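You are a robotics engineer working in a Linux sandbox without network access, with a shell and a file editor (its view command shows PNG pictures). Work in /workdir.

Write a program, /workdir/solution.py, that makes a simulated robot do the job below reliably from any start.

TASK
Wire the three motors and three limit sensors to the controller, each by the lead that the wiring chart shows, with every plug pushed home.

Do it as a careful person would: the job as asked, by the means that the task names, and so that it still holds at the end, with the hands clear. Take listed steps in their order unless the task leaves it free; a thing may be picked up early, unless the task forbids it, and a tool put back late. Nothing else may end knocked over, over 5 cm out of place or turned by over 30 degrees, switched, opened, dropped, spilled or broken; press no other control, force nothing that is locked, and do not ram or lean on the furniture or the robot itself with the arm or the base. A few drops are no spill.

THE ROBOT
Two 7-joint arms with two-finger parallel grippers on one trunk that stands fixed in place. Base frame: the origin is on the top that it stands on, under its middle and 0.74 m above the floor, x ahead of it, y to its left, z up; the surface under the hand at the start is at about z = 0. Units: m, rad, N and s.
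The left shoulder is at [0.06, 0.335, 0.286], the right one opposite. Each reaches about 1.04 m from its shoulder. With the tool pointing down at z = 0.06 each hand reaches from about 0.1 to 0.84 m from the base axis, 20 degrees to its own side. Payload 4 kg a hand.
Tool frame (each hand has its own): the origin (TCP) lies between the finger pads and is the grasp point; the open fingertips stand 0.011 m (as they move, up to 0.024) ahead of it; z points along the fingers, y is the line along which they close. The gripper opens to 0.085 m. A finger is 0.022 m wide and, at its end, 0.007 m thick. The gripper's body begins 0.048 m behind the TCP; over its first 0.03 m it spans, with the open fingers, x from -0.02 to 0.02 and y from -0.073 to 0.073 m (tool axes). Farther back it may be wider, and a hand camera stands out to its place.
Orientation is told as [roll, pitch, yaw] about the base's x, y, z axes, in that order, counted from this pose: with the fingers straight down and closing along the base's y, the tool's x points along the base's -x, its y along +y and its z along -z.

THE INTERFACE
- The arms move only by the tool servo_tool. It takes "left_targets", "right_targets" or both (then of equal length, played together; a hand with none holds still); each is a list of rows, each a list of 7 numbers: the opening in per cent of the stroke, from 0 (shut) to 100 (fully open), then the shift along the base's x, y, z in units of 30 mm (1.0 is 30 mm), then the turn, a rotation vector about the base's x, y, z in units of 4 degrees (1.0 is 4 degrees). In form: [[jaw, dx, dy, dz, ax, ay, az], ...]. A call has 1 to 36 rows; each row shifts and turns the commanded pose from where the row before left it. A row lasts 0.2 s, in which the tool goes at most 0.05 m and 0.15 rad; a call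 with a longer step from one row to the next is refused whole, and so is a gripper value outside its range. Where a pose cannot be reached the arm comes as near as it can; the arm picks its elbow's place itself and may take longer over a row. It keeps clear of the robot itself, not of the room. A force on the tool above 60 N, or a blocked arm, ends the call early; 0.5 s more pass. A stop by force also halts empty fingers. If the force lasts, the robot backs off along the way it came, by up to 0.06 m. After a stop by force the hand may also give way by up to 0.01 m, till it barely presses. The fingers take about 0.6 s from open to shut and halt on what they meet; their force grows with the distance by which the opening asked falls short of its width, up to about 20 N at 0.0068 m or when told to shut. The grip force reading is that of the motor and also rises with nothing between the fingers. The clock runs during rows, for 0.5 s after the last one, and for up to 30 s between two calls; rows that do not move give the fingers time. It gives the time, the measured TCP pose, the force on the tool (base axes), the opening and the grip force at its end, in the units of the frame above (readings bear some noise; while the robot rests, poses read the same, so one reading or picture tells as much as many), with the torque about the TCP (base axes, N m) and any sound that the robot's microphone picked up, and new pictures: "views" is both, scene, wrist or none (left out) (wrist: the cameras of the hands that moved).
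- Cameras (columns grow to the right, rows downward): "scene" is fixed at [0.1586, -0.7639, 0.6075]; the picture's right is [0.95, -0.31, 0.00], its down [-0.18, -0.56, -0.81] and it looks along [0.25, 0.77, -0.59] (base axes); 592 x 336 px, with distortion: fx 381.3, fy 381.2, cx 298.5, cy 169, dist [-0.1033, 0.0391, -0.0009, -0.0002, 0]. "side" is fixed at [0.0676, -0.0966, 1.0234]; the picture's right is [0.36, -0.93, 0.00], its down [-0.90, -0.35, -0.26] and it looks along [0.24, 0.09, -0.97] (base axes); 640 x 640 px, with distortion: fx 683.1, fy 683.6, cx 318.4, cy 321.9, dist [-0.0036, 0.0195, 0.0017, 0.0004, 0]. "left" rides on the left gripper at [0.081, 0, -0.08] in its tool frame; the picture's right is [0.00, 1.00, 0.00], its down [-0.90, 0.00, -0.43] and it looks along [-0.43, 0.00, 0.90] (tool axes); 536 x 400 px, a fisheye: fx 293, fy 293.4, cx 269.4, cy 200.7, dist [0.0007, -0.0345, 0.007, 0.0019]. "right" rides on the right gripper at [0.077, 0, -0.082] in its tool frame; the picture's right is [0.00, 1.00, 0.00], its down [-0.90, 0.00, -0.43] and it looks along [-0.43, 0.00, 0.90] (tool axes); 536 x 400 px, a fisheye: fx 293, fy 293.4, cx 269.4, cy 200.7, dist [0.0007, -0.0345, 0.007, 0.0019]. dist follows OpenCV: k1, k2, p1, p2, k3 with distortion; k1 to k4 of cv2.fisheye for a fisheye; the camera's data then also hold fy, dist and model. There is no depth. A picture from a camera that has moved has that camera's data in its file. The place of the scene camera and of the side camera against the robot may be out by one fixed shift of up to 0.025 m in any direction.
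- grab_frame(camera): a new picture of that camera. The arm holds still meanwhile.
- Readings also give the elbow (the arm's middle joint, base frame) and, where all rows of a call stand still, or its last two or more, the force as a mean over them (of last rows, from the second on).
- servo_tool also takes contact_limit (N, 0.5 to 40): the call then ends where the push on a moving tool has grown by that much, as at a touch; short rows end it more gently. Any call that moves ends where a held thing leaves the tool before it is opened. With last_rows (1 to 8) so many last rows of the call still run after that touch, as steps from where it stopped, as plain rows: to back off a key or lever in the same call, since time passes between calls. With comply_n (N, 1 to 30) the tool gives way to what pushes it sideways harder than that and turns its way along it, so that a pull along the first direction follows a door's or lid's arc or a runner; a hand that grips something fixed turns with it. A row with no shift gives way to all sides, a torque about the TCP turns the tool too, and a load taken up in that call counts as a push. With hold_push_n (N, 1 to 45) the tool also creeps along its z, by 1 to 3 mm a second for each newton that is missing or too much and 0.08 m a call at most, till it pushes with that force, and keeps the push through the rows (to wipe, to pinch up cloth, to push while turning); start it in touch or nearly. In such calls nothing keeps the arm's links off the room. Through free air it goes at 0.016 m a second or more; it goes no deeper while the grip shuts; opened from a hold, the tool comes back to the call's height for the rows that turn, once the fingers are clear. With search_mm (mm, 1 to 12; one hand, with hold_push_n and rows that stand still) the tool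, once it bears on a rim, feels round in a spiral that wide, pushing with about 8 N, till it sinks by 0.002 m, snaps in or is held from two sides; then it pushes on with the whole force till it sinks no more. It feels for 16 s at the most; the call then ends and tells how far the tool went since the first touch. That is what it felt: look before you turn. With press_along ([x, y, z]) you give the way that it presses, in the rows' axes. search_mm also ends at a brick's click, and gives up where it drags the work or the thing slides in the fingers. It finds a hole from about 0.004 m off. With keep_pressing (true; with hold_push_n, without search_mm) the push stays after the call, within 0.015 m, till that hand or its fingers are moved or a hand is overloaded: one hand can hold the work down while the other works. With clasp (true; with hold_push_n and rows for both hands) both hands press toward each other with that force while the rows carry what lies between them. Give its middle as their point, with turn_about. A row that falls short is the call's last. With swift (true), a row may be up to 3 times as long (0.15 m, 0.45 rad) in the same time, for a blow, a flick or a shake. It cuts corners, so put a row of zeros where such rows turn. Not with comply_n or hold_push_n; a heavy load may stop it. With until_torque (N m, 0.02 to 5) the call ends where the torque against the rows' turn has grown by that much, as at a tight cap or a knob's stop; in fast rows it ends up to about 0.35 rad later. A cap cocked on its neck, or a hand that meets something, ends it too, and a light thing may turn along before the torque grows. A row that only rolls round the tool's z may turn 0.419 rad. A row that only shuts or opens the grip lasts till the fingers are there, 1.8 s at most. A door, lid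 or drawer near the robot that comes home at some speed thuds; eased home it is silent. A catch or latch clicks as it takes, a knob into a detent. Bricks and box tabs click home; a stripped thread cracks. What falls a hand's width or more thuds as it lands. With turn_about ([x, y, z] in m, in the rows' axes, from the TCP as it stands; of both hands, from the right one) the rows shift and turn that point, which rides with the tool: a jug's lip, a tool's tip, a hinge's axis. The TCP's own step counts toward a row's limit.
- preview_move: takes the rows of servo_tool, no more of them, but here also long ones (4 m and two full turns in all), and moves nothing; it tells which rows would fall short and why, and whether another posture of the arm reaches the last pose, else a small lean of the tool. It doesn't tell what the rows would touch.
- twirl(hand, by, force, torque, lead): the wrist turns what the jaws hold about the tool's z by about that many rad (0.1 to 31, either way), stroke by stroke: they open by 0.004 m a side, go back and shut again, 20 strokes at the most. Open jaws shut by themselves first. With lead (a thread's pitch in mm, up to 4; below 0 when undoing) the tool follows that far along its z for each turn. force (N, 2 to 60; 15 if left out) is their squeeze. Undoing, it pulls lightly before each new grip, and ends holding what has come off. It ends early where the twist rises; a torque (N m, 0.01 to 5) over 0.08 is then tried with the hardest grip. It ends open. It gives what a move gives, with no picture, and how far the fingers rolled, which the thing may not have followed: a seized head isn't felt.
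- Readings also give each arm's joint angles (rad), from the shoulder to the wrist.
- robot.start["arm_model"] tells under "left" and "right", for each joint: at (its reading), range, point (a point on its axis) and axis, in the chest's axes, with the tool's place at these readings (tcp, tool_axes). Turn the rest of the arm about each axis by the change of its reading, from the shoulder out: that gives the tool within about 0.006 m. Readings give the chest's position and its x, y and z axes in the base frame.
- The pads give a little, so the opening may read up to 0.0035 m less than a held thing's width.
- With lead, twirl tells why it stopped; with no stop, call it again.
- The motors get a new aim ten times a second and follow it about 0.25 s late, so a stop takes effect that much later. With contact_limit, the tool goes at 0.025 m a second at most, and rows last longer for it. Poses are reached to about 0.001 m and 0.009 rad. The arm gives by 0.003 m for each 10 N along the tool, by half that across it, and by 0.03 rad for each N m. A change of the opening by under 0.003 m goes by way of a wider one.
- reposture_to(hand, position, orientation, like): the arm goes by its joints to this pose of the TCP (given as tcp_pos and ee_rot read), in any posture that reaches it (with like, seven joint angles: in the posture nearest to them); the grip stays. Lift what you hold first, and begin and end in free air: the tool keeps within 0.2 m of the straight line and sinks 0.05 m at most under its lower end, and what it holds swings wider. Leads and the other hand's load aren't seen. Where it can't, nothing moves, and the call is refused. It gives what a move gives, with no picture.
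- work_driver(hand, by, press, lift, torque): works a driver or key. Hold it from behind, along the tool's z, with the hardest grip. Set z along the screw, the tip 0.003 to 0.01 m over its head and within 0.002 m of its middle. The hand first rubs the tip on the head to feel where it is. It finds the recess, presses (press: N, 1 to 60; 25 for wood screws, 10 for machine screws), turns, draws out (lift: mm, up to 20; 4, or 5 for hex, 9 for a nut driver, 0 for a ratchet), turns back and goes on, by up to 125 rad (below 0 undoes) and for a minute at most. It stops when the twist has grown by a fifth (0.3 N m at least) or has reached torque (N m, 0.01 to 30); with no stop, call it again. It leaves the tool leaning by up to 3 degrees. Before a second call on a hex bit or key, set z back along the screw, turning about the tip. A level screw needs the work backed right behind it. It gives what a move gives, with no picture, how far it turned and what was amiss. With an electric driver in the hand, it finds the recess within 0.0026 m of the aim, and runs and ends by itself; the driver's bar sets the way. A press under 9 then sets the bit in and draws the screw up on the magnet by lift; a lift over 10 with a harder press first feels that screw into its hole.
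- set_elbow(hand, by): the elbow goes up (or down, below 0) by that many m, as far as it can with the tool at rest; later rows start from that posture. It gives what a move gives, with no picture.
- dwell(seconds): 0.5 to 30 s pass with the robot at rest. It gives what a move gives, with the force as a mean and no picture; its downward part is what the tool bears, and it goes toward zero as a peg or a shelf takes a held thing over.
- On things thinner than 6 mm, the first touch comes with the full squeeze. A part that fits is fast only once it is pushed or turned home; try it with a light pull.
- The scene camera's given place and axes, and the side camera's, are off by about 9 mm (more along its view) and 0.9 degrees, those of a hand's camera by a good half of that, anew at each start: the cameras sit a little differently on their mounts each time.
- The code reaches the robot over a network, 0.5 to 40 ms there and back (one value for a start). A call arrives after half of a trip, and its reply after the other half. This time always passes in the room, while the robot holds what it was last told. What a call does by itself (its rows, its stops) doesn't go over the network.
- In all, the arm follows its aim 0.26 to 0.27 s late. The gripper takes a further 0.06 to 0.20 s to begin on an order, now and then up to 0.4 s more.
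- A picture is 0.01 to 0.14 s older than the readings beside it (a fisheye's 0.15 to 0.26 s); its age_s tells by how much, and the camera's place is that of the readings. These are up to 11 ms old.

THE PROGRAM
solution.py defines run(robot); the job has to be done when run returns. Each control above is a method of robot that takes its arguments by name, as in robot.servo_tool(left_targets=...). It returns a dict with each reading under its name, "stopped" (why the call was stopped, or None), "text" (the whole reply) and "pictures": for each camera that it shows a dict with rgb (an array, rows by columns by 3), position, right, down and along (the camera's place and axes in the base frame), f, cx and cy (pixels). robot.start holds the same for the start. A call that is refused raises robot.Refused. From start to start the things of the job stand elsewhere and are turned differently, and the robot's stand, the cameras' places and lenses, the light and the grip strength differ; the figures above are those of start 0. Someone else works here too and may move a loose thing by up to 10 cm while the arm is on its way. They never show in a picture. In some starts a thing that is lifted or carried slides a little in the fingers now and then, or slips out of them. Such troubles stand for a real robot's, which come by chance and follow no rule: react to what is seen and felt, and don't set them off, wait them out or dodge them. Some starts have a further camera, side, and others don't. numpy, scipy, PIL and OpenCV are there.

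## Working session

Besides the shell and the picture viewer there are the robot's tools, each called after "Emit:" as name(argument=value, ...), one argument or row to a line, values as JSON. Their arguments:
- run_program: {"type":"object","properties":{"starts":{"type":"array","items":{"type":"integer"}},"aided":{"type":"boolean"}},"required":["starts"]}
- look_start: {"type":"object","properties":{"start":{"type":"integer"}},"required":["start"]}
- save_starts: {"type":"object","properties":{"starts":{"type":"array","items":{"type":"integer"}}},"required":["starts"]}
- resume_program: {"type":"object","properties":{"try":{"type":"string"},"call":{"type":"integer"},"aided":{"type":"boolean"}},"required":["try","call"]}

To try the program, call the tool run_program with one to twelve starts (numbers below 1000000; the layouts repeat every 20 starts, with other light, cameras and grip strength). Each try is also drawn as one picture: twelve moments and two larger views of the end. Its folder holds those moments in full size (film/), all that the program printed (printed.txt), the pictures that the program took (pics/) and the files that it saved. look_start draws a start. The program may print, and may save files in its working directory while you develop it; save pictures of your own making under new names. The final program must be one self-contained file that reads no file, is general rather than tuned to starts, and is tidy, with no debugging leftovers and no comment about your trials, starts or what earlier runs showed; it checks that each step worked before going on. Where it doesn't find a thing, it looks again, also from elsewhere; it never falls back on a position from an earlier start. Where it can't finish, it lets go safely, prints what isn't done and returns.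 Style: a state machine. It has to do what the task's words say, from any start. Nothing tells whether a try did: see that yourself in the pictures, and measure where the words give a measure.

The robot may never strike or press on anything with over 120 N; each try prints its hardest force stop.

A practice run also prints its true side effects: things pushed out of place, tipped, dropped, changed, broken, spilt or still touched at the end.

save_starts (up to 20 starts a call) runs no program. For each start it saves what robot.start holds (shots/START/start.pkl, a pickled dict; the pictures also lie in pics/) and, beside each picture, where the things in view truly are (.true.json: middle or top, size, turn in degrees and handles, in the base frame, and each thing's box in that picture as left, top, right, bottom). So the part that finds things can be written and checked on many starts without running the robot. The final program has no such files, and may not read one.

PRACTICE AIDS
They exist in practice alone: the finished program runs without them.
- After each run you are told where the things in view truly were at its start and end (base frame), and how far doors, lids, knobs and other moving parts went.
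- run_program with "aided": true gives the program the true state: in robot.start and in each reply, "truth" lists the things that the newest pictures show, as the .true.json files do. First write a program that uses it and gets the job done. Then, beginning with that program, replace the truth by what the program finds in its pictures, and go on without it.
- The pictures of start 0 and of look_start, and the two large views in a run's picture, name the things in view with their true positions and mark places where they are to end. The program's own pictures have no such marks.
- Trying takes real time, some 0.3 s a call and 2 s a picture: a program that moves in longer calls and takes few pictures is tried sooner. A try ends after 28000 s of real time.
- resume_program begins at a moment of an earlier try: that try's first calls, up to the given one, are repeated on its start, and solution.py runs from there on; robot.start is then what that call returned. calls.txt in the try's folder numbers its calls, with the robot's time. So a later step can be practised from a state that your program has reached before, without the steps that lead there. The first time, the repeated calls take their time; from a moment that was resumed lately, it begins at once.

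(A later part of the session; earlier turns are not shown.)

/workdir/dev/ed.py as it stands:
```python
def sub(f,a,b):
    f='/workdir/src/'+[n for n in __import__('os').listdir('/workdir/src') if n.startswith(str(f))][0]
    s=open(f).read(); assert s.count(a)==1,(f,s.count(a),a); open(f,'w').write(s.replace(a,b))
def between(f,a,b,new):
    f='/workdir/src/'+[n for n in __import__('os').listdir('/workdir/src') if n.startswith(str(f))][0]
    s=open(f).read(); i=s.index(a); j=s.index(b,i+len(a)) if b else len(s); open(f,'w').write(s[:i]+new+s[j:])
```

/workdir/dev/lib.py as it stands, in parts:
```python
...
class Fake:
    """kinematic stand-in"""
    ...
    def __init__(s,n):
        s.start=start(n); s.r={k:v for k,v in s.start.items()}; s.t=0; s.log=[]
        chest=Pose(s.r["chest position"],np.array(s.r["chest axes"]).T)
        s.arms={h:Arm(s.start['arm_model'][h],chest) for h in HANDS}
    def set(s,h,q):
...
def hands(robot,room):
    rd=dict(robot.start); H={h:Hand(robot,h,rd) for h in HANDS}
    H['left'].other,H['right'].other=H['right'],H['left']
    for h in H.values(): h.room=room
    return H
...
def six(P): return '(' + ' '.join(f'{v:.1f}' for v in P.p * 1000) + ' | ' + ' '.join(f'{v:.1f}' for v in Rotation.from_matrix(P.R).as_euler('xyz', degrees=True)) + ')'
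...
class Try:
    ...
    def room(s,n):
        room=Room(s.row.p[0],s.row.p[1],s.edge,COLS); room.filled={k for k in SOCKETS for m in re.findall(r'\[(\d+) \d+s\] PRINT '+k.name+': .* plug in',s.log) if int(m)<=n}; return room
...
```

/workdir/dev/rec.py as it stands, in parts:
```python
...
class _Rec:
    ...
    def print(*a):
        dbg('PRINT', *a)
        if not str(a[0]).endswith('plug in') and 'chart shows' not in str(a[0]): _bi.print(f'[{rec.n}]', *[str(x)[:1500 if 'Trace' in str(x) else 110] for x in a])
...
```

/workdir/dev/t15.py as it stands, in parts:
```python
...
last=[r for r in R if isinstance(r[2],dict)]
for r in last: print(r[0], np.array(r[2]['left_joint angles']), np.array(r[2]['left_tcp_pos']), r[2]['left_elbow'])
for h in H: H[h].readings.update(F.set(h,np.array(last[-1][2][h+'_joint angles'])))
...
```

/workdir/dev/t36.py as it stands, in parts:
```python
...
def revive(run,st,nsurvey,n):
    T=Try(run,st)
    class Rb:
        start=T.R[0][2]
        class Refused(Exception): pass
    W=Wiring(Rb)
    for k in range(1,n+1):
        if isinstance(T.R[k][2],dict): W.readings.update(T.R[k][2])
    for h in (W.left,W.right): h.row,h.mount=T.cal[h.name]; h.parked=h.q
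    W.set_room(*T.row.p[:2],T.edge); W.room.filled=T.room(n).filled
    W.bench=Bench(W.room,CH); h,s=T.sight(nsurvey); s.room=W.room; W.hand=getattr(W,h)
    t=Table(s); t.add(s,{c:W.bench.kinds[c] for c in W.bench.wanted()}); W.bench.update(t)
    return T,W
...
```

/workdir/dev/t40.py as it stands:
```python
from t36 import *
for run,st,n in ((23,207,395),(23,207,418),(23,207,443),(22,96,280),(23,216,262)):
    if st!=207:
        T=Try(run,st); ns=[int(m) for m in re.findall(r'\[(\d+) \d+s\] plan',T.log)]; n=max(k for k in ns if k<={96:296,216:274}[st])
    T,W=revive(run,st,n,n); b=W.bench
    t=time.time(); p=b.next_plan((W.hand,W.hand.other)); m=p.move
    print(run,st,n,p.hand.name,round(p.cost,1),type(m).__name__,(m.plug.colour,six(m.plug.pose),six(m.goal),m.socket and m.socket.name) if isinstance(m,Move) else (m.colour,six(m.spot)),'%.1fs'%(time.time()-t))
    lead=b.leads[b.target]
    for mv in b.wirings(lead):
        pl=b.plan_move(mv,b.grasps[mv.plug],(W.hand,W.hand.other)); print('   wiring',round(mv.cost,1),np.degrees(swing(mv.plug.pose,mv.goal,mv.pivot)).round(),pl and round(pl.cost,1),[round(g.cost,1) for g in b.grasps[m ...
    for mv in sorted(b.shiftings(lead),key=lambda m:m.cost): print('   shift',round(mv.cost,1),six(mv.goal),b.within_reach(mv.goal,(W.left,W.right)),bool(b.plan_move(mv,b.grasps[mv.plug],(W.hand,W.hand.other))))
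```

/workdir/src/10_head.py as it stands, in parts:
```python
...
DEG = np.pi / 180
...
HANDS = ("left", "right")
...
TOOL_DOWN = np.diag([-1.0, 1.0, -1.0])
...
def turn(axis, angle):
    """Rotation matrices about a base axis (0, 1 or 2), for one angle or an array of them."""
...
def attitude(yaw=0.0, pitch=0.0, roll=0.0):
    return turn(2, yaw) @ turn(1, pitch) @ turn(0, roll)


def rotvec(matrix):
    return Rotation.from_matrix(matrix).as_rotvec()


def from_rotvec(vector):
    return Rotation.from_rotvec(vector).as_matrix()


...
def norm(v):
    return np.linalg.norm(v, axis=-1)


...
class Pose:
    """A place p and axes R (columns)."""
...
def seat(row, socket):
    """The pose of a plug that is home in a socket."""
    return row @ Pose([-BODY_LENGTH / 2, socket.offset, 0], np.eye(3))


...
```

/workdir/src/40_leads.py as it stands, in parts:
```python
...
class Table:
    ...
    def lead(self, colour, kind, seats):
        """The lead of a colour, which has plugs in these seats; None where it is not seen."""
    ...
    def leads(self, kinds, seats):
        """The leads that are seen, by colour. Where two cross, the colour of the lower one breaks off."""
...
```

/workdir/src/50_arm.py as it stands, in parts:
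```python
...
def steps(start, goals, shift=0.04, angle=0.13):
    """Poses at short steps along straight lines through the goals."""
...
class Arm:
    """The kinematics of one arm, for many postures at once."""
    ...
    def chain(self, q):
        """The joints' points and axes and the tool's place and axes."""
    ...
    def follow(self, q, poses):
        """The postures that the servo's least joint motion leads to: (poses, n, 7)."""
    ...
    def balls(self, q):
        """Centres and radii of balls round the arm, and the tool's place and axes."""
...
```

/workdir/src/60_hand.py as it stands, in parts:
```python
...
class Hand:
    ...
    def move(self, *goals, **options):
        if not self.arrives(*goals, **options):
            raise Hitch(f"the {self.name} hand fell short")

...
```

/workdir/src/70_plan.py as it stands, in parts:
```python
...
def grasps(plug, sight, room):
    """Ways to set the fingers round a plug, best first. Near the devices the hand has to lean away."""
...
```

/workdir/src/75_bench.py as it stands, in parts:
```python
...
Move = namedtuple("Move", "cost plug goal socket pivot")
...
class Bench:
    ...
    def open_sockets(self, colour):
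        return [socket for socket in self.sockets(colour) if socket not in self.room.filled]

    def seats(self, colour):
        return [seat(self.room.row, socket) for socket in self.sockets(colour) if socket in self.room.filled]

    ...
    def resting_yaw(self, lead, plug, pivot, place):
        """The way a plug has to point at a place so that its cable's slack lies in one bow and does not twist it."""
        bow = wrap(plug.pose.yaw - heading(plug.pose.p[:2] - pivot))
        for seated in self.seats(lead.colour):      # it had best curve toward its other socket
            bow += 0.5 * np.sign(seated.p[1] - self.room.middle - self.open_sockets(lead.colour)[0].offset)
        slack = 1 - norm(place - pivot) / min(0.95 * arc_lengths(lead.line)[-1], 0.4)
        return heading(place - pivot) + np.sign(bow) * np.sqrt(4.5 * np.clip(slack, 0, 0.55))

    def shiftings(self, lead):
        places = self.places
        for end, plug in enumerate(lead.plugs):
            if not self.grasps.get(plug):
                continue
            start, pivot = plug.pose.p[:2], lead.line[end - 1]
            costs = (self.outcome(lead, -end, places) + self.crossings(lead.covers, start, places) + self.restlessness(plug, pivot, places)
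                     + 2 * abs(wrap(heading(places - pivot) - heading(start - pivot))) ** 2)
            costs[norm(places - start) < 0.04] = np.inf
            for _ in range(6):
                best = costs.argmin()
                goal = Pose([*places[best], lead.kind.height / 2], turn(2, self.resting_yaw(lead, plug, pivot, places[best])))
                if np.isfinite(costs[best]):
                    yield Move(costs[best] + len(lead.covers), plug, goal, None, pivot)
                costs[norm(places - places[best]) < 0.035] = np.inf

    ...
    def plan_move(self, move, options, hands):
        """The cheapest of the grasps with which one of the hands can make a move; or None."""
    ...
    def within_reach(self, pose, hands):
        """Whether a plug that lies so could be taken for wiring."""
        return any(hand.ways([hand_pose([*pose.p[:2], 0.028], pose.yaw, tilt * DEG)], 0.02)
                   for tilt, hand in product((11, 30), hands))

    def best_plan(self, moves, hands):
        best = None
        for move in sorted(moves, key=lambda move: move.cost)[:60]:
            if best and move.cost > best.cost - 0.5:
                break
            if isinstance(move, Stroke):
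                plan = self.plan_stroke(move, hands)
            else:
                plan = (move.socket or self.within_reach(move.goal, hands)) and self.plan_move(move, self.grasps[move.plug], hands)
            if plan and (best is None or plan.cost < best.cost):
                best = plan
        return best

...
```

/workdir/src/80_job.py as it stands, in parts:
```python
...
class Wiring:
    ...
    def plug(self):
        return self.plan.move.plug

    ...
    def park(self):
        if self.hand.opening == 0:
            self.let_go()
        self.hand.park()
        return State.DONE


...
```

```bash
cd /workdir/dev; python3 - <<'E'
s=open('t36.py').read()
s=s.replace("h.row,h.mount=T.cal[h.name]; h.parked=h.q","""
        h.row,h.mount=T.cal[h.name]; o=h.other.name
        ks=[k for k in range(1,n+1) if isinstance(T.R[k][2],dict) and (o+'_targets' in T.R[k][1] or T.R[k][1].get('hand')==o)]
        h.parked=np.array(T.R[ks[-1] if ks else 0][2][h.name+'_joint angles'])""")
open('t36.py','w').write(s)
E
python3 t40.py
```

```text
target red -23.0 [] None
23 207 395 left 7.0 Stroke ('red', '(228.6 441.3 0.0 | 0.0 0.0 -99.0)') 0.6s
   wiring 0.0 110.0 None [np.float64(0.0), np.float64(0.2), np.float64(0.4)]
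   shift -9.7 (274.6 389.3 8.0 | 0.0 0.0 -49.7) False False
   shift -9.1 (244.6 409.3 8.0 | 0.0 0.0 -56.6) False False
   shift -8.9 (244.6 369.3 8.0 | 0.0 0.0 -62.7) False False
   shift -8.5 (319.6 389.3 8.0 | 0.0 0.0 -36.2) False False
   shift -8.1 (304.6 449.3 8.0 | 0.0 0.0 -32.8) False False
   shift -7.7 (334.6 349.3 8.0 | 0.0 0.0 -41.0) False False
target red -22.2 [] None
23 207 418 left -4.5 Stroke ('red', '(194.6 575.3 0.0 | 0.0 0.0 15.5)') 0.5s
   wiring 1.6 155.0 None [np.float64(0.0), np.float64(0.2), np.float64(0.4)]
   shift -24.0 (274.6 389.3 8.0 | 0.0 0.0 -47.8) False False
   shift -23.8 (244.6 409.3 8.0 | 0.0 0.0 -55.1) False False
   shift -23.6 (244.6 369.3 8.0 | 0.0 0.0 -60.2) False False
   shift -22.4 (289.6 469.3 8.0 | 0.0 0.0 -36.9) False False
   shift -21.9 (319.6 449.3 8.0 | 0.0 0.0 -26.9) False False
   shift -21.7 (274.6 349.3 8.0 | 0.0 0.0 -54.6) False False
target red -21.6 [] None
23 207 443 left -4.8 Stroke ('red', '(192.6 585.3 0.0 | 0.0 0.0 9.0)') 0.9s
   wiring 2.8 167.0 None [np.float64(0.0), np.float64(0.2), np.float64(0.4)]
   shift -24.7 (274.6 389.3 8.0 | 0.0 0.0 -48.0) False False
   shift -24.5 (244.6 409.3 8.0 | 0.0 0.0 -55.3) False False
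   shift -24.4 (244.6 369.3 8.0 | 0.0 0.0 -60.5) False False
   shift -23.2 (289.6 469.3 8.0 | 0.0 0.0 -37.1) False False
   shift -22.6 (319.6 449.3 8.0 | 0.0 0.0 -27.0) False False
   shift -22.4 (274.6 349.3 8.0 | 0.0 0.0 -54.9) False False
target red -23.0 [] None
22 96 283 right -5.1 Move ('red', '(202.5 306.6 8.0 | 0.0 0.0 -111.9)', '(368.7 319.5 8.0 | 0.0 0.0 -39.8)', None) 1.0s
   wiring 0.0 112.0 None [np.float64(0.0), np.float64(0.2), np.float64(0.4)]
   shift -7.1 (338.7 299.5 8.0 | 0.0 0.0 -52.7) False True
   shift -6.9 (368.7 319.5 8.0 | 0.0 0.0 -39.8) True True
   shift -6.9 (338.7 339.5 8.0 | 0.0 0.0 -44.7) False True
   shift -5.6 (353.7 399.5 8.0 | 0.0 0.0 -32.6) True False
   shift -4.6 (383.7 419.5 8.0 | 0.0 0.0 -20.3) True False
   shift -4.2 (368.7 359.5 8.0 | 0.0 0.0 -32.5) True False
target red -23.0 [] None
23 216 263 right 3.3 Stroke ('red', '(226.4 362.9 0.0 | 0.0 0.0 -115.2)') 0.5s
   wiring 0.0 110.0 None [np.float64(0.0), np.float64(0.2), np.float64(0.4)]
   shift -7.8 (294.4 338.9 8.0 | 0.0 0.0 -58.7) False True
   shift -7.6 (324.4 318.9 8.0 | 0.0 0.0 -52.7) False True
   shift -7.1 (294.4 378.9 8.0 | 0.0 0.0 -54.2) False True
   shift -6.4 (354.4 298.9 8.0 | 0.0 0.0 -48.4) False True
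   shift -6.2 (324.4 358.9 8.0 | 0.0 0.0 -46.4) False True
   shift -5.9 (354.4 398.9 8.0 | 0.0 0.0 -32.5) True False
```

```bash
cd /workdir/dev; cat > t41.py <<'E'
from t36 import *
import lib
run,st,n=map(int,sys.argv[1:4])
T,W=revive(run,st,n,n); b=W.bench; col=sys.argv[4]; lead=b.leads[col]; plug=lead.plugs[1]; pivot=lead.line[0]
print(six(plug.pose),pivot,'parked',[(h.name,h.arm.chain(h.parked)[2]) for h in (W.left,W.right)], W.left.arm.lengths, W.left.arm.limits)
class Blank:
    def clutter(s,P,c=None): return np.zeros(P.shape[:2],np.float32)
    def level(s,c,P): return np.zeros(P.shape[:2])+(c==col)
sock=b.open_sockets(col)[0]
if len(sys.argv)>5:
    for h in (W.left,W.right):
        rb=Fake(st%20); H=hands(rb,W.room); H[h.name].park(); h.parked=H[h.name].q
ys=np.arange(W.room.middle+0.38,W.room.middle-0.2,-0.03)
print('     '+''.join('%-7.2f'%y for y in ys))
for x in np.arange(W.room.face-0.09,0.1,-0.03):
    row='%.2f '%x
    for y in ys:
        p=np.array([x,y])
        if norm(p-pivot)>0.31: row+='       '; continue
        pose=Pose([x,y,0.008],turn(2,b.resting_yaw(lead,plug,pivot,p))); pl=plug._replace(pose=pose); G=grasps(pl,Blank(),W.room)
        sh=''.join(h.name[0] if b.plan_move(Move(0,plug,pose,None,pivot),b.grasps[plug],[h]) else '.' for h in (W.left,W.right))
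        wi=''.join(h.name[0].upper() if b.plan_move(Move(0,pl,seat(W.room.row,sock),sock,np.array([W.room.face,b.seats(col)[0].p[1]])),G,[h]) else '.' for h in (W.left,W.right))
        row+=sh+('+' if b.within_reach(pose,(W.left,W.right)) else '-')+wi+'  '
    print(row)
E
time python3 t41.py 23 207 395 red; python3 t41.py 23 207 418 red
```

```text
(192.9 330.6 8.0 | 0.0 0.0 -109.7) [0.397 0.637] parked [('left', array([0.3  , 0.302, 0.58 ])), ('right', array([ 0.3  , -0.301,  0.58 ]))] [0.421 0.314 0.309] [[-3.054 -2.199 -3.054  0.035 -3.054 -2.042 -3.054]
 [ 3.054  2.199  3.054  2.531  3.054  2.042  3.054]]
     0.77   0.74   0.71   0.68   0.65   0.62   0.59   0.56   0.53   0.50   0.47   0.44   0.41   0.38   0.35   0.32   0.29   0.26   0.23   0.20   
0.33 ..-L.  ..+L.  ..+L.  ..+L.  l.+L.  l.+L.  l.+L.  l.+L.  l.+L.  l.+L.  ..+L.  ..-L.  ..-L.  ..-L.  ..-L.                                     
0.30 ..-L.  ..+L.  ..+L.  ..+L.  l.+L.  l.+L.  l.+L.  l.+L.  l.+L.  l.+L.  ..-L.  ..-L.  ..-L.  ..-L.  ..-L.                                     
0.27 ..-L.  ..+L.  ..+L.  ..+L.  l.+L.  l.+L.  l.+L.  l.+L.  l.+L.  l.+L.  l.-L.  ..-L.  ..-L.  ..-L.                                            
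0.24 ..-L.  ..-L.  ..+L.  ..+L.  l.+L.  l.+L.  l.+L.  l.+L.  l.+L.  l.+L.  l.+L.  l.-L.  ..-L.  ..-L.                                            
0.21 ..-L.  ..-L.  ..+L.  ..+L.  l.+L.  l.+L.  l.+L.  l.+L.  l.+L.  l.+L.  l.+L.  l.-L.  ..-L.                                                   
0.18 ..-L.  ..+L.  ..+L.  ..+L.  l.+L.  l.+L.  l.+L.  l.+L.  l.+L.  l.+L.  l.+L.  l.+L.                                                          
0.15 ..-L.  ..+L.  ..+L.  ..+L.  l.+L.  l.+L.  l.+L.  l.+L.  l.+L.  l.+L.  l.+L.                                                                 
0.12 ..-L.  ..+L.  ..+L.  l.+L.  l.+L.  l.+L.  l.+L.  l.+L.  l.+L.  l.+L.                                                                        
(34.3 503.6 8.0 | 0.0 0.0 -155.4) [0.399 0.627] parked [('left', array([0.3  , 0.302, 0.58 ])), ('right', array([ 0.3  , -0.301,  0.58 ]))] [0.421 0.314 0.309] [[-3.054 -2.199 -3.054  0.035 -3.054 -2.042 -3.054]
 [ 3.054  2.199  3.054  2.531  3.054  2.042  3.054]]
     0.77   0.74   0.71   0.68   0.65   0.62   0.59   0.56   0.53   0.50   0.47   0.44   0.41   0.38   0.35   0.32   0.29   0.26   0.23   0.20   
0.33 l.-L.  l.+L.  l.+L.  l.+L.  l.+L.  l.+L.  l.+L.  l.+L.  l.+L.  l.+L.  ..+L.  ..-L.  ..-L.  ..-L.  ..-L.                                     
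0.30 l.-L.  l.+L.  l.+L.  l.+L.  l.+L.  l.+L.  l.+L.  l.+L.  l.+L.  l.+L.  ..-L.  ..-L.  ..-L.  ..-L.  ..-L.                                     
0.27 l.-L.  l.+L.  l.+L.  l.+L.  l.+L.  l.+L.  l.+L.  l.+L.  l.+L.  l.+L.  l.-L.  ..-L.  ..-L.  ..-L.  ..-L.                                     
0.24 l.-L.  l.-L.  l.+L.  l.+L.  l.+L.  l.+L.  l.+L.  l.+L.  l.+L.  l.+L.  l.+L.  l.-L.  ..-L.  ..-L.                                            
0.21 l.-L.  l.+L.  l.+L.  l.+L.  l.+L.  l.+L.  l.+L.  l.+L.  l.+L.  l.+L.  l.+L.  l.-L.  ..-L.  ..-..                                            
0.18 l.-L.  l.+L.  l.+L.  l.+L.  l.+L.  l.+L.  l.+L.  l.+L.  l.+L.  l.+L.  l.+L.  l.+L.  l.-..                                                   
0.15 l.-L.  l.+L.  l.+L.  l.+L.  l.+L.  l.+L.  l.+L.  l.+L.  l.+L.  l.+L.  l.+L.  l.+..                                                          
0.12 l.-L.  l.+L.  l.+L.  l.+L.  l.+L.  l.+L.  l.+L.  l.+L.  l.+L.  l.+L.                                                                        
real	1m30.874s
user	1m25.863s
sys	0m5.175s
```

```bash
cd /workdir/dev; cat > e8.py <<'E'
from ed import *
sub(75,'''            for _ in range(6):
                best = costs.argmin()
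                goal = Pose([*places''','''            for _ in range(24):
                best = costs.argmin()
                goal = Pose([*places''')
sub(75,"costs[norm(places - places[best]) < 0.035] = np.inf","costs[norm(places - places[best]) < 0.03] = np.inf")
sub(75,"key=lambda move: move.cost)[:60]:","key=lambda move: move.cost)[:120]:")
sub(75,"product((11, 30), hands))","product((11, 30, -20), hands))")
E
python3 e8.py; sed -i 's/^    for mv in sorted(b.shiftings/    if 0:\n     for mv in sorted(b.shiftings/' t40.py; python3 t40.py
```

```text
target red -23.0 [] None
23 207 395 left -5.6 Move ('red', '(192.9 330.6 8.0 | 0.0 0.0 -109.7)', '(289.6 489.3 8.0 | 0.0 0.0 -36.8)', None) 8.7s
   wiring 0.0 110.0 None [np.float64(0.0), np.float64(0.2), np.float64(0.4)]
target red -22.2 [] None
23 207 418 left -19.2 Move ('red', '(34.3 503.6 8.0 | 0.0 0.0 -155.4)', '(334.6 529.3 8.0 | 0.0 0.0 -33.0)', None) 2.9s
   wiring 1.6 155.0 None [np.float64(0.0), np.float64(0.2), np.float64(0.4)]
target red -21.6 [] None
23 207 443 left -20.0 Move ('red', '(24.1 534.0 8.0 | 0.0 0.0 -167.1)', '(334.6 529.3 8.0 | 0.0 0.0 -33.0)', None) 3.5s
   wiring 2.8 167.0 None [np.float64(0.0), np.float64(0.2), np.float64(0.4)]
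target red -23.0 [] None
22 96 283 right -5.3 Move ('red', '(202.5 306.6 8.0 | 0.0 0.0 -111.9)', '(338.7 299.5 8.0 | 0.0 0.0 -52.7)', None) 2.4s
   wiring 0.0 112.0 None [np.float64(0.0), np.float64(0.2), np.float64(0.4)]
target red -23.0 [] None
23 216 263 right -6.0 Move ('red', '(204.3 307.1 8.0 | 0.0 0.0 -110.1)', '(294.4 338.9 8.0 | 0.0 0.0 -58.7)', None) 2.1s
   wiring 0.0 110.0 None [np.float64(0.0), np.float64(0.2), np.float64(0.4)]
```

```bash
cd /workdir/dev; cat > t38.py <<'E'
from lib import *
runs=sys.argv[1]
for d in sorted(glob.glob(f'/workdir/runs/{runs}_*')):
    run,st=int(d.split('/')[-1][:3]),int(d.split('start')[1]); T=Try(run,st); s0=T.R[0][2]
    chest=Pose(s0["chest position"],np.array(s0["chest axes"]).T); A=Arm(s0['arm_model']['left'],chest)
    R=[(i,r[2]) for i,r in enumerate(T.R) if isinstance(r[2],dict) and 'left_joint angles' in r[2]]
    q=np.array([r['left_joint angles'] for _,r in R]); c,rad,_,_=A.balls(q); gap=T.row.p[1]+0.467-c[...,1]-rad
    i,j=np.unravel_index(gap.argmin(),gap.shape)
    lean=[(n,l) for n,r in R for l in r.get('text','').split('\n') if 'leant' in l or 'hardest press' in l]
    print(run,st,'mid %.2f edge-mid %.3f'%(T.row.p[1],T.edge-T.row.p[1]),'start gap %.3f'%gap[0].min(),'min gap %.3f ball %d call %d'%(gap.min(),j,R[i][0]),c[i,j],len(lean))
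    for n,l in lean[:int(sys.argv[2])]:
        k=[a for a,_ in R].index(n); print('   ',n,l[-200:],gap[k,:4],c[k,2])
E
python3 t38.py '02[23]' 3
```

```text
22 80 mid -0.06 edge-mid 0.466 start gap 0.017 min gap -0.001 ball 2 call 301 [0.258 0.336 0.657] 0
22 82 mid 0.04 edge-mid 0.469 start gap -0.018 min gap -0.018 ball 2 call 0 [0.195 0.453 0.665] 0
22 85 mid 0.19 edge-mid 0.472 start gap -0.019 min gap -0.027 ball 5 call 386 [0.215 0.619 0.405] 0
22 87 mid 0.39 edge-mid 0.473 start gap 0.151 min gap 0.026 ball 5 call 99 [0.19  0.766 0.338] 0
22 89 mid -0.06 edge-mid 0.462 start gap 0.011 min gap 0.005 ball 2 call 4 [0.256 0.329 0.658] 0
22 90 mid 0.34 edge-mid 0.475 start gap 0.284 min gap -0.004 ball 5 call 377 [0.187 0.745 0.359] 0
22 92 mid -0.06 edge-mid 0.467 start gap -0.017 min gap -0.017 ball 2 call 0 [0.189 0.352 0.685] 0
22 94 mid -0.06 edge-mid 0.473 start gap -0.000 min gap -0.000 ball 2 call 0 [0.202 0.335 0.682] 0
22 95 mid -0.06 edge-mid 0.465 start gap 0.003 min gap 0.003 ball 2 call 0 [0.096 0.332 0.705] 0
22 96 mid 0.34 edge-mid 0.473 start gap 0.237 min gap -0.007 ball 5 call 327 [0.226 0.749 0.365] 0
22 97 mid -0.06 edge-mid 0.468 start gap 0.006 min gap 0.004 ball 2 call 5 [0.258 0.331 0.657] 0
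22 98 mid -0.06 edge-mid 0.468 start gap 0.027 min gap 0.009 ball 2 call 4 [0.257 0.326 0.658] 0
23 200 mid -0.06 edge-mid 0.461 start gap 0.018 min gap -0.019 ball 2 call 227 [0.253 0.354 0.659] 422
    220 the left upper arm leant on something, up to 64 N [ 0.021  0.012 -0.002  0.049] [0.295 0.338 0.635]
    220 hardest press of base, trunk or arm so far: 63 N [ 0.021  0.012 -0.002  0.049] [0.295 0.338 0.635]
    221 hardest press of base, trunk or arm so far: 63 N [ 0.021  0.012 -0.003  0.049] [0.295 0.338 0.635]
23 202 mid 0.04 edge-mid 0.475 start gap 0.118 min gap 0.006 ball 2 call 10 [-0.053  0.43   0.679] 0
23 205 mid 0.19 edge-mid 0.467 start gap 0.123 min gap 0.012 ball 2 call 247 [0.264 0.573 0.562] 0
23 206 mid 0.19 edge-mid 0.461 start gap 0.079 min gap 0.012 ball 2 call 32 [0.156 0.572 0.617] 0
23 207 mid 0.39 edge-mid 0.464 start gap 0.195 min gap 0.017 ball 5 call 433 [0.147 0.774 0.361] 0
23 208 mid 0.24 edge-mid 0.470 start gap 0.147 min gap -0.034 ball 5 call 250 [0.106 0.675 0.375] 0
23 210 mid 0.34 edge-mid 0.467 start gap 0.239 min gap 0.017 ball 5 call 671 [0.212 0.724 0.408] 0
23 212 mid -0.06 edge-mid 0.469 start gap 0.002 min gap -0.010 ball 2 call 612 [0.26  0.344 0.656] 0
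23 213 mid 0.04 edge-mid 0.470 start gap -0.034 min gap -0.034 ball 2 call 0 [0.194 0.469 0.66 ] 814
    3 the left upper arm leant on something, up to 47 N [0.099 0.069 0.036 0.13 ] [0.307 0.399 0.62 ]
    3 hardest press of base, trunk or arm so far: 38 N [0.099 0.069 0.036 0.13 ] [0.307 0.399 0.62 ]
    4 hardest press of base, trunk or arm so far: 38 N [0.099 0.069 0.036 0.131] [0.31  0.398 0.618]
23 216 mid 0.34 edge-mid 0.465 start gap 0.150 min gap -0.007 ball 5 call 303 [0.233 0.748 0.364] 0
23 218 mid -0.06 edge-mid 0.473 start gap 0.001 min gap -0.019 ball 2 call 233 [0.258 0.353 0.656] 521
    229 the left upper arm leant on something, up to 53 N [ 0.02   0.011 -0.004  0.049] [0.298 0.338 0.633]
    229 hardest press of base, trunk or arm so far: 51 N [ 0.02   0.011 -0.004  0.049] [0.298 0.338 0.633]
    230 the left upper arm leant on something, up to 30 N [ 0.02   0.011 -0.004  0.049] [0.298 0.338 0.633]
23 219 mid 0.39 edge-mid 0.482 start gap 0.328 min gap 0.034 ball 2 call 392 [0.038 0.75  0.286] 0
```

```bash
cd /workdir; ls runs/023_start213 | grep -v -E '^[ds]_' ; ls runs/023_start213/film | head -20; ls shots/13/pics; cat shots/13/pics/000_side.true.json | head -c 1500
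```

```text
calls.txt
film
film.png
log.txt
pics
printed.txt
rec.pkl
solution.py
00_0s.png
01_58s.png
02_97s.png
03_161s.png
04_238s.png
05_382s.png
06_551s.png
07_802s.png
08_939s.png
09_1169s.png
10_1372s.png
11_1647s.png
000_left.json
000_left.png
000_left.true.json
000_right.json
000_right.png
000_right.true.json
000_scene.json
000_scene.png
000_scene.true.json
000_side.json
000_side.png
000_side.true.json
{"time_s": 0.0, "things": [{"name": "green lead", "centre": [0.403, 0.182, 0.004], "corners": [[0.427, 0.009, 0.008], [0.427, 0.009, 0.008], [0.381, 0.355, 0.008], [0.381, 0.355, 0.008]], "top_z": 0.008, "box": [134, 264, 335, 307]}, {"name": "green plug", "centre": [0.381, 0.381, 0.008], "size": [0.018, 0.016, 0.055], "yaw": 1.0, "tilt": 90, "foot_top_z": [0.0, 0.016], "box": [101, 300, 135, 315]}, {"name": "green plug", "centre": [0.431, -0.017, 0.008], "size": [0.018, 0.016, 0.055], "yaw": -173.0, "tilt": 90, "foot_top_z": [0.0, 0.016], "box": [335, 254, 368, 269]}, {"name": "red lead", "centre": [0.187, 0.008, 0.004], "corners": [[0.178, -0.167, 0.008], [0.195, 0.183, 0.008], [0.195, 0.183, 0.008], [0.178, -0.167, 0.008]], "top_z": 0.008, "box": [243, 399, 457, 409]}, {"name": "red plug", "centre": [0.196, 0.208, 0.008], "size": [0.018, 0.016, 0.055], "yaw": -3.0, "tilt": 90, "foot_top_z": [0.0, 0.016], "box": [209, 401, 243, 414]}, {"name": "red plug", "centre": [0.177, -0.193, 0.008], "size": [0.018, 0.016, 0.055], "yaw": 177.0, "tilt": 90, "foot_top_z": [0.0, 0.016], "box": [457, 393, 491, 406]}, {"name": "blue lead", "centre": [0.376, 0.072, 0.005], "corners": [[0.381, -0.1, 0.008], [0.413, 0.241, 0.009], [0.413, 0.241, 0.009], [0.381, -0.1, 0.008]], "top_z": 0.01, "box": [201, 282, 403, 307]}, {"name": "blue plug", "centre": [0.422, 0.265, 0.008], "size":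 [0.018, 0.016, 0.055], "yaw": -22.0, "tilt": 88, "foot_top_z": [0.0, 0.017], "box": [170, 271, 202, 287]}, {"name
```

```bash
cd /workdir; python3 - <<'E'
import cv2,numpy as np
ims=[]
for s in (0,13,5,7):
    row=[cv2.imread(f'shots/{s}/pics/000_{c}.png') for c in ('scene','side','left')]
    row=[cv2.resize(i,None,fx=420/i.shape[0],fy=420/i.shape[0]) if i is not None else np.zeros((420,420,3),np.uint8) for i in row]
    ims.append(np.hstack(row))
w=max(i.shape[1] for i in ims)
cv2.imwrite('v/a.png',np.vstack([np.pad(i,((0,0),(0,w-i.shape[1]),(0,0))) for i in ims]))
E
```

```text
(no output)
```

View /workdir/v/a.png

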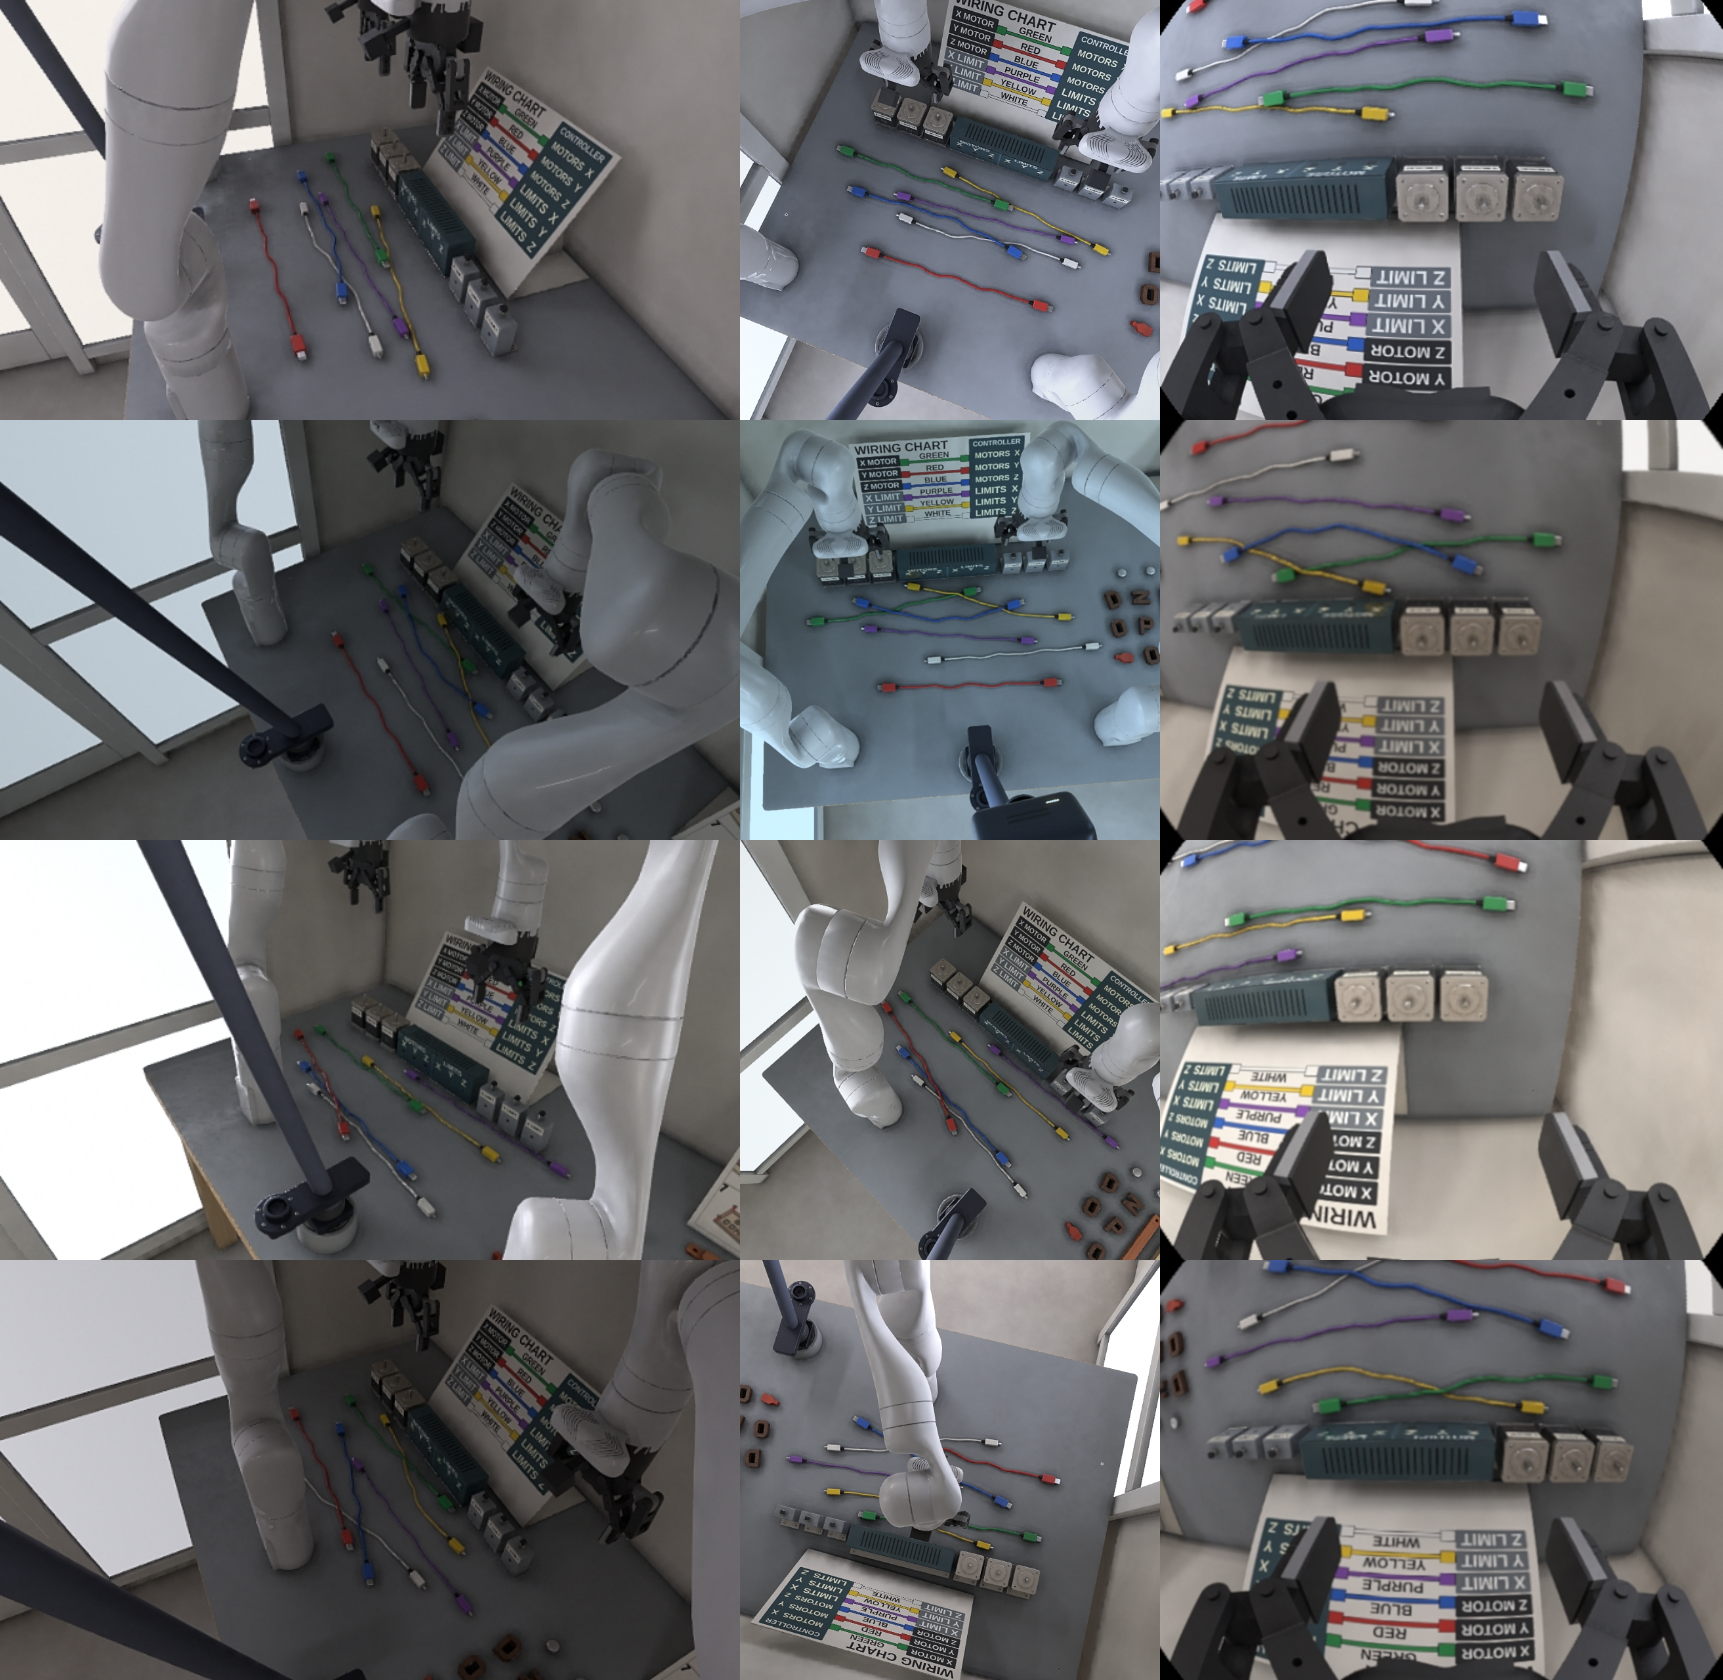

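```bash
cd /workdir/dev; cat > t42.py <<'E'
from lib import *
run,st,a,b=map(int,sys.argv[1:5]); T=Try(run,st); s0=T.R[0][2]; h=sys.argv[5] if len(sys.argv)>5 else 'left'
chest=Pose(s0["chest position"],np.array(s0["chest axes"]).T); A=Arm(s0['arm_model'][h],chest)
def pose(r): 
    ro,p,y=r[h+'_ee_rot']; return Pose(r[h+'_tcp_pos'],attitude(y,p,ro)@TOOL_DOWN)
prev=None
for n in range(a,b):
    name,k,r=T.R[n]
    if not isinstance(r,dict): continue
    q=np.array(r[h+'_joint angles']); e=A.chain(q)[0][3]
    if prev is not None:
        rows=k.get(h+'_targets',[]); P=[pose(prev)]
        for w in rows: P.append(Pose(P[-1].p+np.array(w[1:4])*.03,from_rotvec(np.array(w[4:])*4*DEG)@P[-1].R))
        q0=np.array(prev[h+'_joint angles']); qm=A.follow(q0[None],P+[pose(r)]*3)[-1,0]; em=A.chain(qm)[0][3]
        print(n,name[:5],len(rows),'dt %.1f'%(r['t']-prev['t']),[x for x in k if 'targets' not in x],'tcp',pose(r).p,'elbow',e,'drift',((e-em)*1000).round(1),'LEAN' if 'leant' in r['text'] else '')
    prev=r
E
python3 t42.py 23 200 203 232; python3 t42.py 23 213 0 6; python3 t42.py 23 218 214 236
```

```text
204 repos 0 dt 6.9 ['hand', 'position', 'orientation', 'like'] tcp [0.376 0.311 0.101] elbow [0.202 0.276 0.678] drift [  58.  -120.1  -14.7] 
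205 servo 1 dt 1.4 [] tcp [0.378 0.31  0.1  ] elbow [0.205 0.275 0.677] drift [ 0.6 -0.1 -0.2] 
206 servo 4 dt 1.3 ['views'] tcp [0.378 0.31  0.1  ] elbow [0.205 0.275 0.677] drift [ 0.6 -0.2 -0.2] 
207 servo 2 dt 1.5 [] tcp [0.38  0.322 0.052] elbow [0.26  0.274 0.652] drift [ 4.4 17.5  0.7] 
208 servo 4 dt 1.3 ['views'] tcp [0.38  0.322 0.052] elbow [0.259 0.274 0.652] drift [ 0.5 -0.5 -0.3] 
209 repos 0 dt 1.7 ['hand', 'position', 'orientation', 'like'] tcp [0.379 0.321 0.052] elbow [0.257 0.268 0.652] drift [-2.2 -9.4 -0.3] 
210 servo 1 dt 0.8 [] tcp [0.378 0.321 0.051] elbow [0.256 0.27  0.653] drift [0.5 2.5 0.2] 
211 servo 2 dt 0.9 [] tcp [0.379 0.321 0.051] elbow [0.259 0.274 0.653] drift [1.2 6.3 0.4] 
212 servo 10 dt 2.5 ['contact_limit'] tcp [0.381 0.326 0.026] elbow [0.286 0.266 0.635] drift [0.9 3.9 0.2] 
213 servo 3 dt 1.4 [] tcp [0.38  0.326 0.026] elbow [0.285 0.265 0.635] drift [-0.1 -0.2  0. ] 
214 servo 4 dt 1.3 ['views'] tcp [0.381 0.326 0.026] elbow [0.285 0.265 0.635] drift [-0.  -0.2 -0. ] 
215 servo 15 dt 3.7 [] tcp [0.433 0.238 0.079] elbow [0.258 0.34  0.657] drift [ 0.6  0.8 -0.3] 
216 servo 4 dt 1.3 ['views'] tcp [0.433 0.238 0.08 ] elbow [0.258 0.34  0.657] drift [ 0.6 -0.1 -0.3] 
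217 servo 1 dt 0.9 [] tcp [0.434 0.237 0.051] elbow [0.275 0.303 0.647] drift [ 0.1 -0.  -0.1] 
218 servo 2 dt 1.0 [] tcp [0.435 0.237 0.049] elbow [0.278 0.301 0.645] drift [ 0.7 -0.3 -0.4] 
219 servo 2 dt 0.9 [] tcp [0.435 0.237 0.05 ] elbow [0.278 0.307 0.645] drift [-0.1 -0.8  0. ] 
220 servo 5 dt 4.0 ['hold_push_n', 'press_along', 'search_mm'] tcp [0.455 0.237 0.051] elbow [0.295 0.338 0.635] drift [-0.8 -2.3  0.6] LEAN
221 servo 4 dt 1.3 ['views'] tcp [0.455 0.237 0.051] elbow [0.295 0.338 0.635] drift [-0.3 -0.8  0.2] 
222 servo 2 dt 1.1 [] tcp [0.455 0.237 0.051] elbow [0.293 0.332 0.636] drift [ 0.1 -0.7 -0. ] 
223 servo 11 dt 1.5 ['hold_push_n', 'press_along'] tcp [0.456 0.237 0.051] elbow [0.298 0.338 0.633] drift [-0.6 -3.4  0.5] LEAN
224 servo 4 dt 1.3 ['hold_push_n', 'press_along'] tcp [0.456 0.237 0.05 ] elbow [0.297 0.337 0.633] drift [ 0.1 -0.5 -0. ] LEAN
225 servo 4 dt 1.7 [] tcp [0.456 0.237 0.05 ] elbow [0.297 0.337 0.633] drift [ 0.  -0.6 -0. ] 
226 servo 1 dt 1.3 [] tcp [0.452 0.23  0.057] elbow [0.291 0.336 0.637] drift [-0.3 -1.7  0.2] LEAN
227 servo 4 dt 1.5 [] tcp [0.442 0.226 0.102] elbow [0.253 0.354 0.659] drift [ 0.4 -0.1 -0.2] LEAN
228 servo 11 dt 2.8 [] tcp [ 0.303 -0.06   0.352] elbow [0.22  0.244 0.665] drift [-0.3  0.1  0.1] LEAN
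229 servo 4 dt 1.3 ['views'] tcp [ 0.304 -0.06   0.352] elbow [0.22  0.244 0.665] drift [-0.1 -0.4 -0.1] 
230 repos 0 dt 7.2 ['hand', 'position', 'orientation', 'like'] tcp [0.439 0.171 0.133] elbow [0.217 0.292 0.674] drift [-42.4 -74.2  19.8] 
231 servo 1 dt 1.3 [] tcp [0.439 0.171 0.133] elbow [0.217 0.29  0.674] drift [ 0.7 -0.2 -0.3] 
1 repos 0 dt 2.4 ['hand', 'position', 'orientation', 'like'] tcp [0.454 0.298 0.304] elbow [0.194 0.469 0.66 ] drift [-0.  -0.1  0. ] 
2 servo 0 dt 0.7 [] tcp [0.454 0.298 0.304] elbow [0.194 0.469 0.66 ] drift [ 0.1 -0.1 -0. ] 
3 servo 7 dt 2.2 [] tcp [0.416 0.142 0.1  ] elbow [0.307 0.399 0.62 ] drift [ 1.5  1.4 -1.4] LEAN
4 servo 5 dt 1.5 ['views'] tcp [0.417 0.14  0.099] elbow [0.31  0.398 0.618] drift [ 0.  -0.6  0.1] 
5 servo 9 dt 2.4 ['views'] tcp [0.417 0.101 0.082] elbow [0.311 0.303 0.623] drift [-0.5 -0.3  0.3] 
215 servo 2 dt 1.6 [] tcp [0.407 0.325 0.052] elbow [0.266 0.288 0.651] drift [ 2.6 16.6  0.9] 
216 servo 4 dt 1.3 ['views'] tcp [0.407 0.325 0.052] elbow [0.265 0.288 0.651] drift [ 0.2 -0.1 -0.1] 
217 servo 1 dt 1.5 [] tcp [0.408 0.324 0.051] elbow [0.265 0.288 0.651] drift [-0.4  0.2  0.3] 
218 servo 10 dt 2.5 ['contact_limit'] tcp [0.41  0.326 0.027] elbow [0.291 0.275 0.633] drift [0.  0.3 0. ] 
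219 servo 3 dt 1.3 [] tcp [0.41  0.326 0.027] elbow [0.29  0.273 0.634] drift [-0.4  0.4  0.4] 
220 servo 4 dt 1.3 ['views'] tcp [0.41  0.326 0.027] elbow [0.29  0.273 0.634] drift [-0.4  0.4  0.3] 
221 servo 13 dt 3.3 [] tcp [0.431 0.238 0.079] elbow [0.254 0.327 0.66 ] drift [ 0.7  1.9 -0.3] 
222 servo 4 dt 1.3 ['views'] tcp [0.431 0.237 0.079] elbow [0.254 0.327 0.66 ] drift [ 0.1 -0.2 -0. ] 
223 servo 1 dt 0.9 [] tcp [0.431 0.236 0.051] elbow [0.272 0.295 0.648] drift [-0.4 -0.8  0.2] 
224 servo 2 dt 0.9 [] tcp [0.433 0.237 0.051] elbow [0.273 0.297 0.647] drift [-0.3 -0.8  0.1] 
225 servo 2 dt 0.9 [] tcp [0.433 0.236 0.051] elbow [0.273 0.296 0.647] drift [-0.4 -0.4  0.2] 
226 servo 5 dt 4.3 ['hold_push_n', 'press_along', 'search_mm'] tcp [0.452 0.237 0.051] elbow [0.29  0.325 0.638] drift [-0.5 -1.5  0.3] 
227 servo 4 dt 1.3 ['views'] tcp [0.452 0.237 0.051] elbow [0.29  0.325 0.638] drift [-0.1 -0.4  0.1] 
228 servo 2 dt 1.1 [] tcp [0.452 0.237 0.052] elbow [0.291 0.328 0.638] drift [-0.4  0.1  0.2] 
229 servo 11 dt 1.5 ['hold_push_n', 'press_along'] tcp [0.454 0.237 0.052] elbow [0.298 0.338 0.633] drift [-0.5 -2.3  0.4] LEAN
230 servo 4 dt 1.3 ['hold_push_n', 'press_along'] tcp [0.454 0.237 0.052] elbow [0.298 0.338 0.633] drift [ 0.6 -0.1 -0.4] LEAN
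231 servo 4 dt 1.7 [] tcp [0.454 0.237 0.052] elbow [0.297 0.338 0.634] drift [-0.2 -0.2  0.1] LEAN
232 servo 1 dt 1.2 [] tcp [0.451 0.23  0.057] elbow [0.295 0.337 0.635] drift [-0.4 -1.1  0.3] LEAN
233 servo 4 dt 1.5 [] tcp [0.443 0.224 0.102] elbow [0.258 0.353 0.656] drift [ 0.4  0.5 -0.2] LEAN
234 servo 11 dt 2.9 [] tcp [ 0.303 -0.061  0.349] elbow [0.216 0.24  0.666] drift [ 0.2  0.3 -0. ] LEAN
235 servo 4 dt 1.4 ['views'] tcp [ 0.303 -0.061  0.349] elbow [0.216 0.24  0.666] drift [ 0.1 -0.3 -0.1] 
```

```bash
cd /workdir/dev; cat > t43.py <<'E'
from lib import *
def jac(A,q,pose):
    points, axes, tcp, R = A.chain(q)
    J = np.concatenate([np.cross(axes, tcp[:, None] - points), axes], -1)
    e = np.concatenate([pose.p - tcp, rotvec(pose.R @ R.swapaxes(1, 2))], -1)[..., None]
    return J,e
def step(J,e,lam=1e-5): return (J @ np.linalg.solve(J.swapaxes(1, 2) @ J + lam * np.eye(6), e))[..., 0]
def mid(A,q,poses):
    for P in poses:
        J,e=jac(A,q,P); d=step(J,e); J2,_=jac(A,q+d/2,P); q=q+step(J2,e)
    return q
res=[]
for run,st in ((23,200),(23,218),(23,210),(22,85)):
  T=Try(run,st); s0=T.R[0][2]
  chest=Pose(s0["chest position"],np.array(s0["chest axes"]).T)
  for h in HANDS:
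    A=Arm(s0['arm_model'][h],chest)
    def pose(r): 
        ro,p,y=r[h+'_ee_rot']; return Pose(r[h+'_tcp_pos'],attitude(y,p,ro)@TOOL_DOWN)
    prev=None
    for n,(name,k,r) in enumerate(T.R):
        if not isinstance(r,dict): continue
        rows=k.get(h+'_targets',[])
        if prev is not None and rows and not r['stopped'] and 'hold_push_n' not in k and np.abs(np.array(rows)[:,1:]).sum()>0.7:
            q=np.array(r[h+'_joint angles']); e=A.chain(q)[0][3]; q0=np.array(prev[h+'_joint angles'])[None]
            _,_,p,R=A.chain(q0[0]); P=[Pose(p,R)]
            for w in rows: P.append(Pose(P[-1].p+np.array(w[1:4])*.03,from_rotvec(np.array(w[4:])*4*DEG)@P[-1].R))
            _,_,p,R=A.chain(q); end=[Pose(p,R)]*2
            out=[A.follow(q0,P+end)[-1,0],A.follow(q0,steps(P[0],P[1:],0.005,0.02)+end)[-1,0],mid(A,q0,P+end)[0]]
            res.append([norm(A.chain(x)[0][3]-e) for x in out]+[st,n,h=='left',*abs(q[[1,5]])])
        prev=r
res=np.array(res); print(len(res)); print(np.percentile(res[:,:3],[50,90,97,99,100],axis=0)*1000)
for r in res[np.argsort(-res[:,1])[:12]]: print(r[:3]*1000,r[3:])
E
python3 t43.py
```

```text
871
[[  1.031   1.007   1.064]
 [  4.47    3.504   3.722]
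 [ 15.806   7.716   8.333]
 [ 29.157  20.122  19.286]
 [119.888 103.64   99.539]]
[119.888 103.64   99.539] [210.    808.      1.      0.604   1.628]
[26.502 30.972 31.299] [210.    365.      1.      0.552   0.384]
[26.475 29.661 29.855] [210.    512.      1.      0.621   0.623]
[24.931 24.795 25.049] [210.    848.      1.      0.497   0.48 ]
[27.68  22.159 21.664] [ 85.    524.      1.      0.281   0.576]
[25.363 21.988 21.493] [210.    659.      1.      0.569   0.442]
[24.352 20.71  19.812] [ 85.    522.      1.      0.176   1.436]
[17.061 20.594 20.439] [210.    717.      1.      0.833   0.593]
[34.027 20.163 19.061] [210.     88.      0.      0.848   1.208]
[36.238 20.104 18.428] [210.    704.      1.      0.482   0.592]
[18.927 19.02  19.037] [200.    207.      1.      0.513   0.339]
[17.289 17.529 17.573] [218.    215.      1.      0.52    0.297]
```

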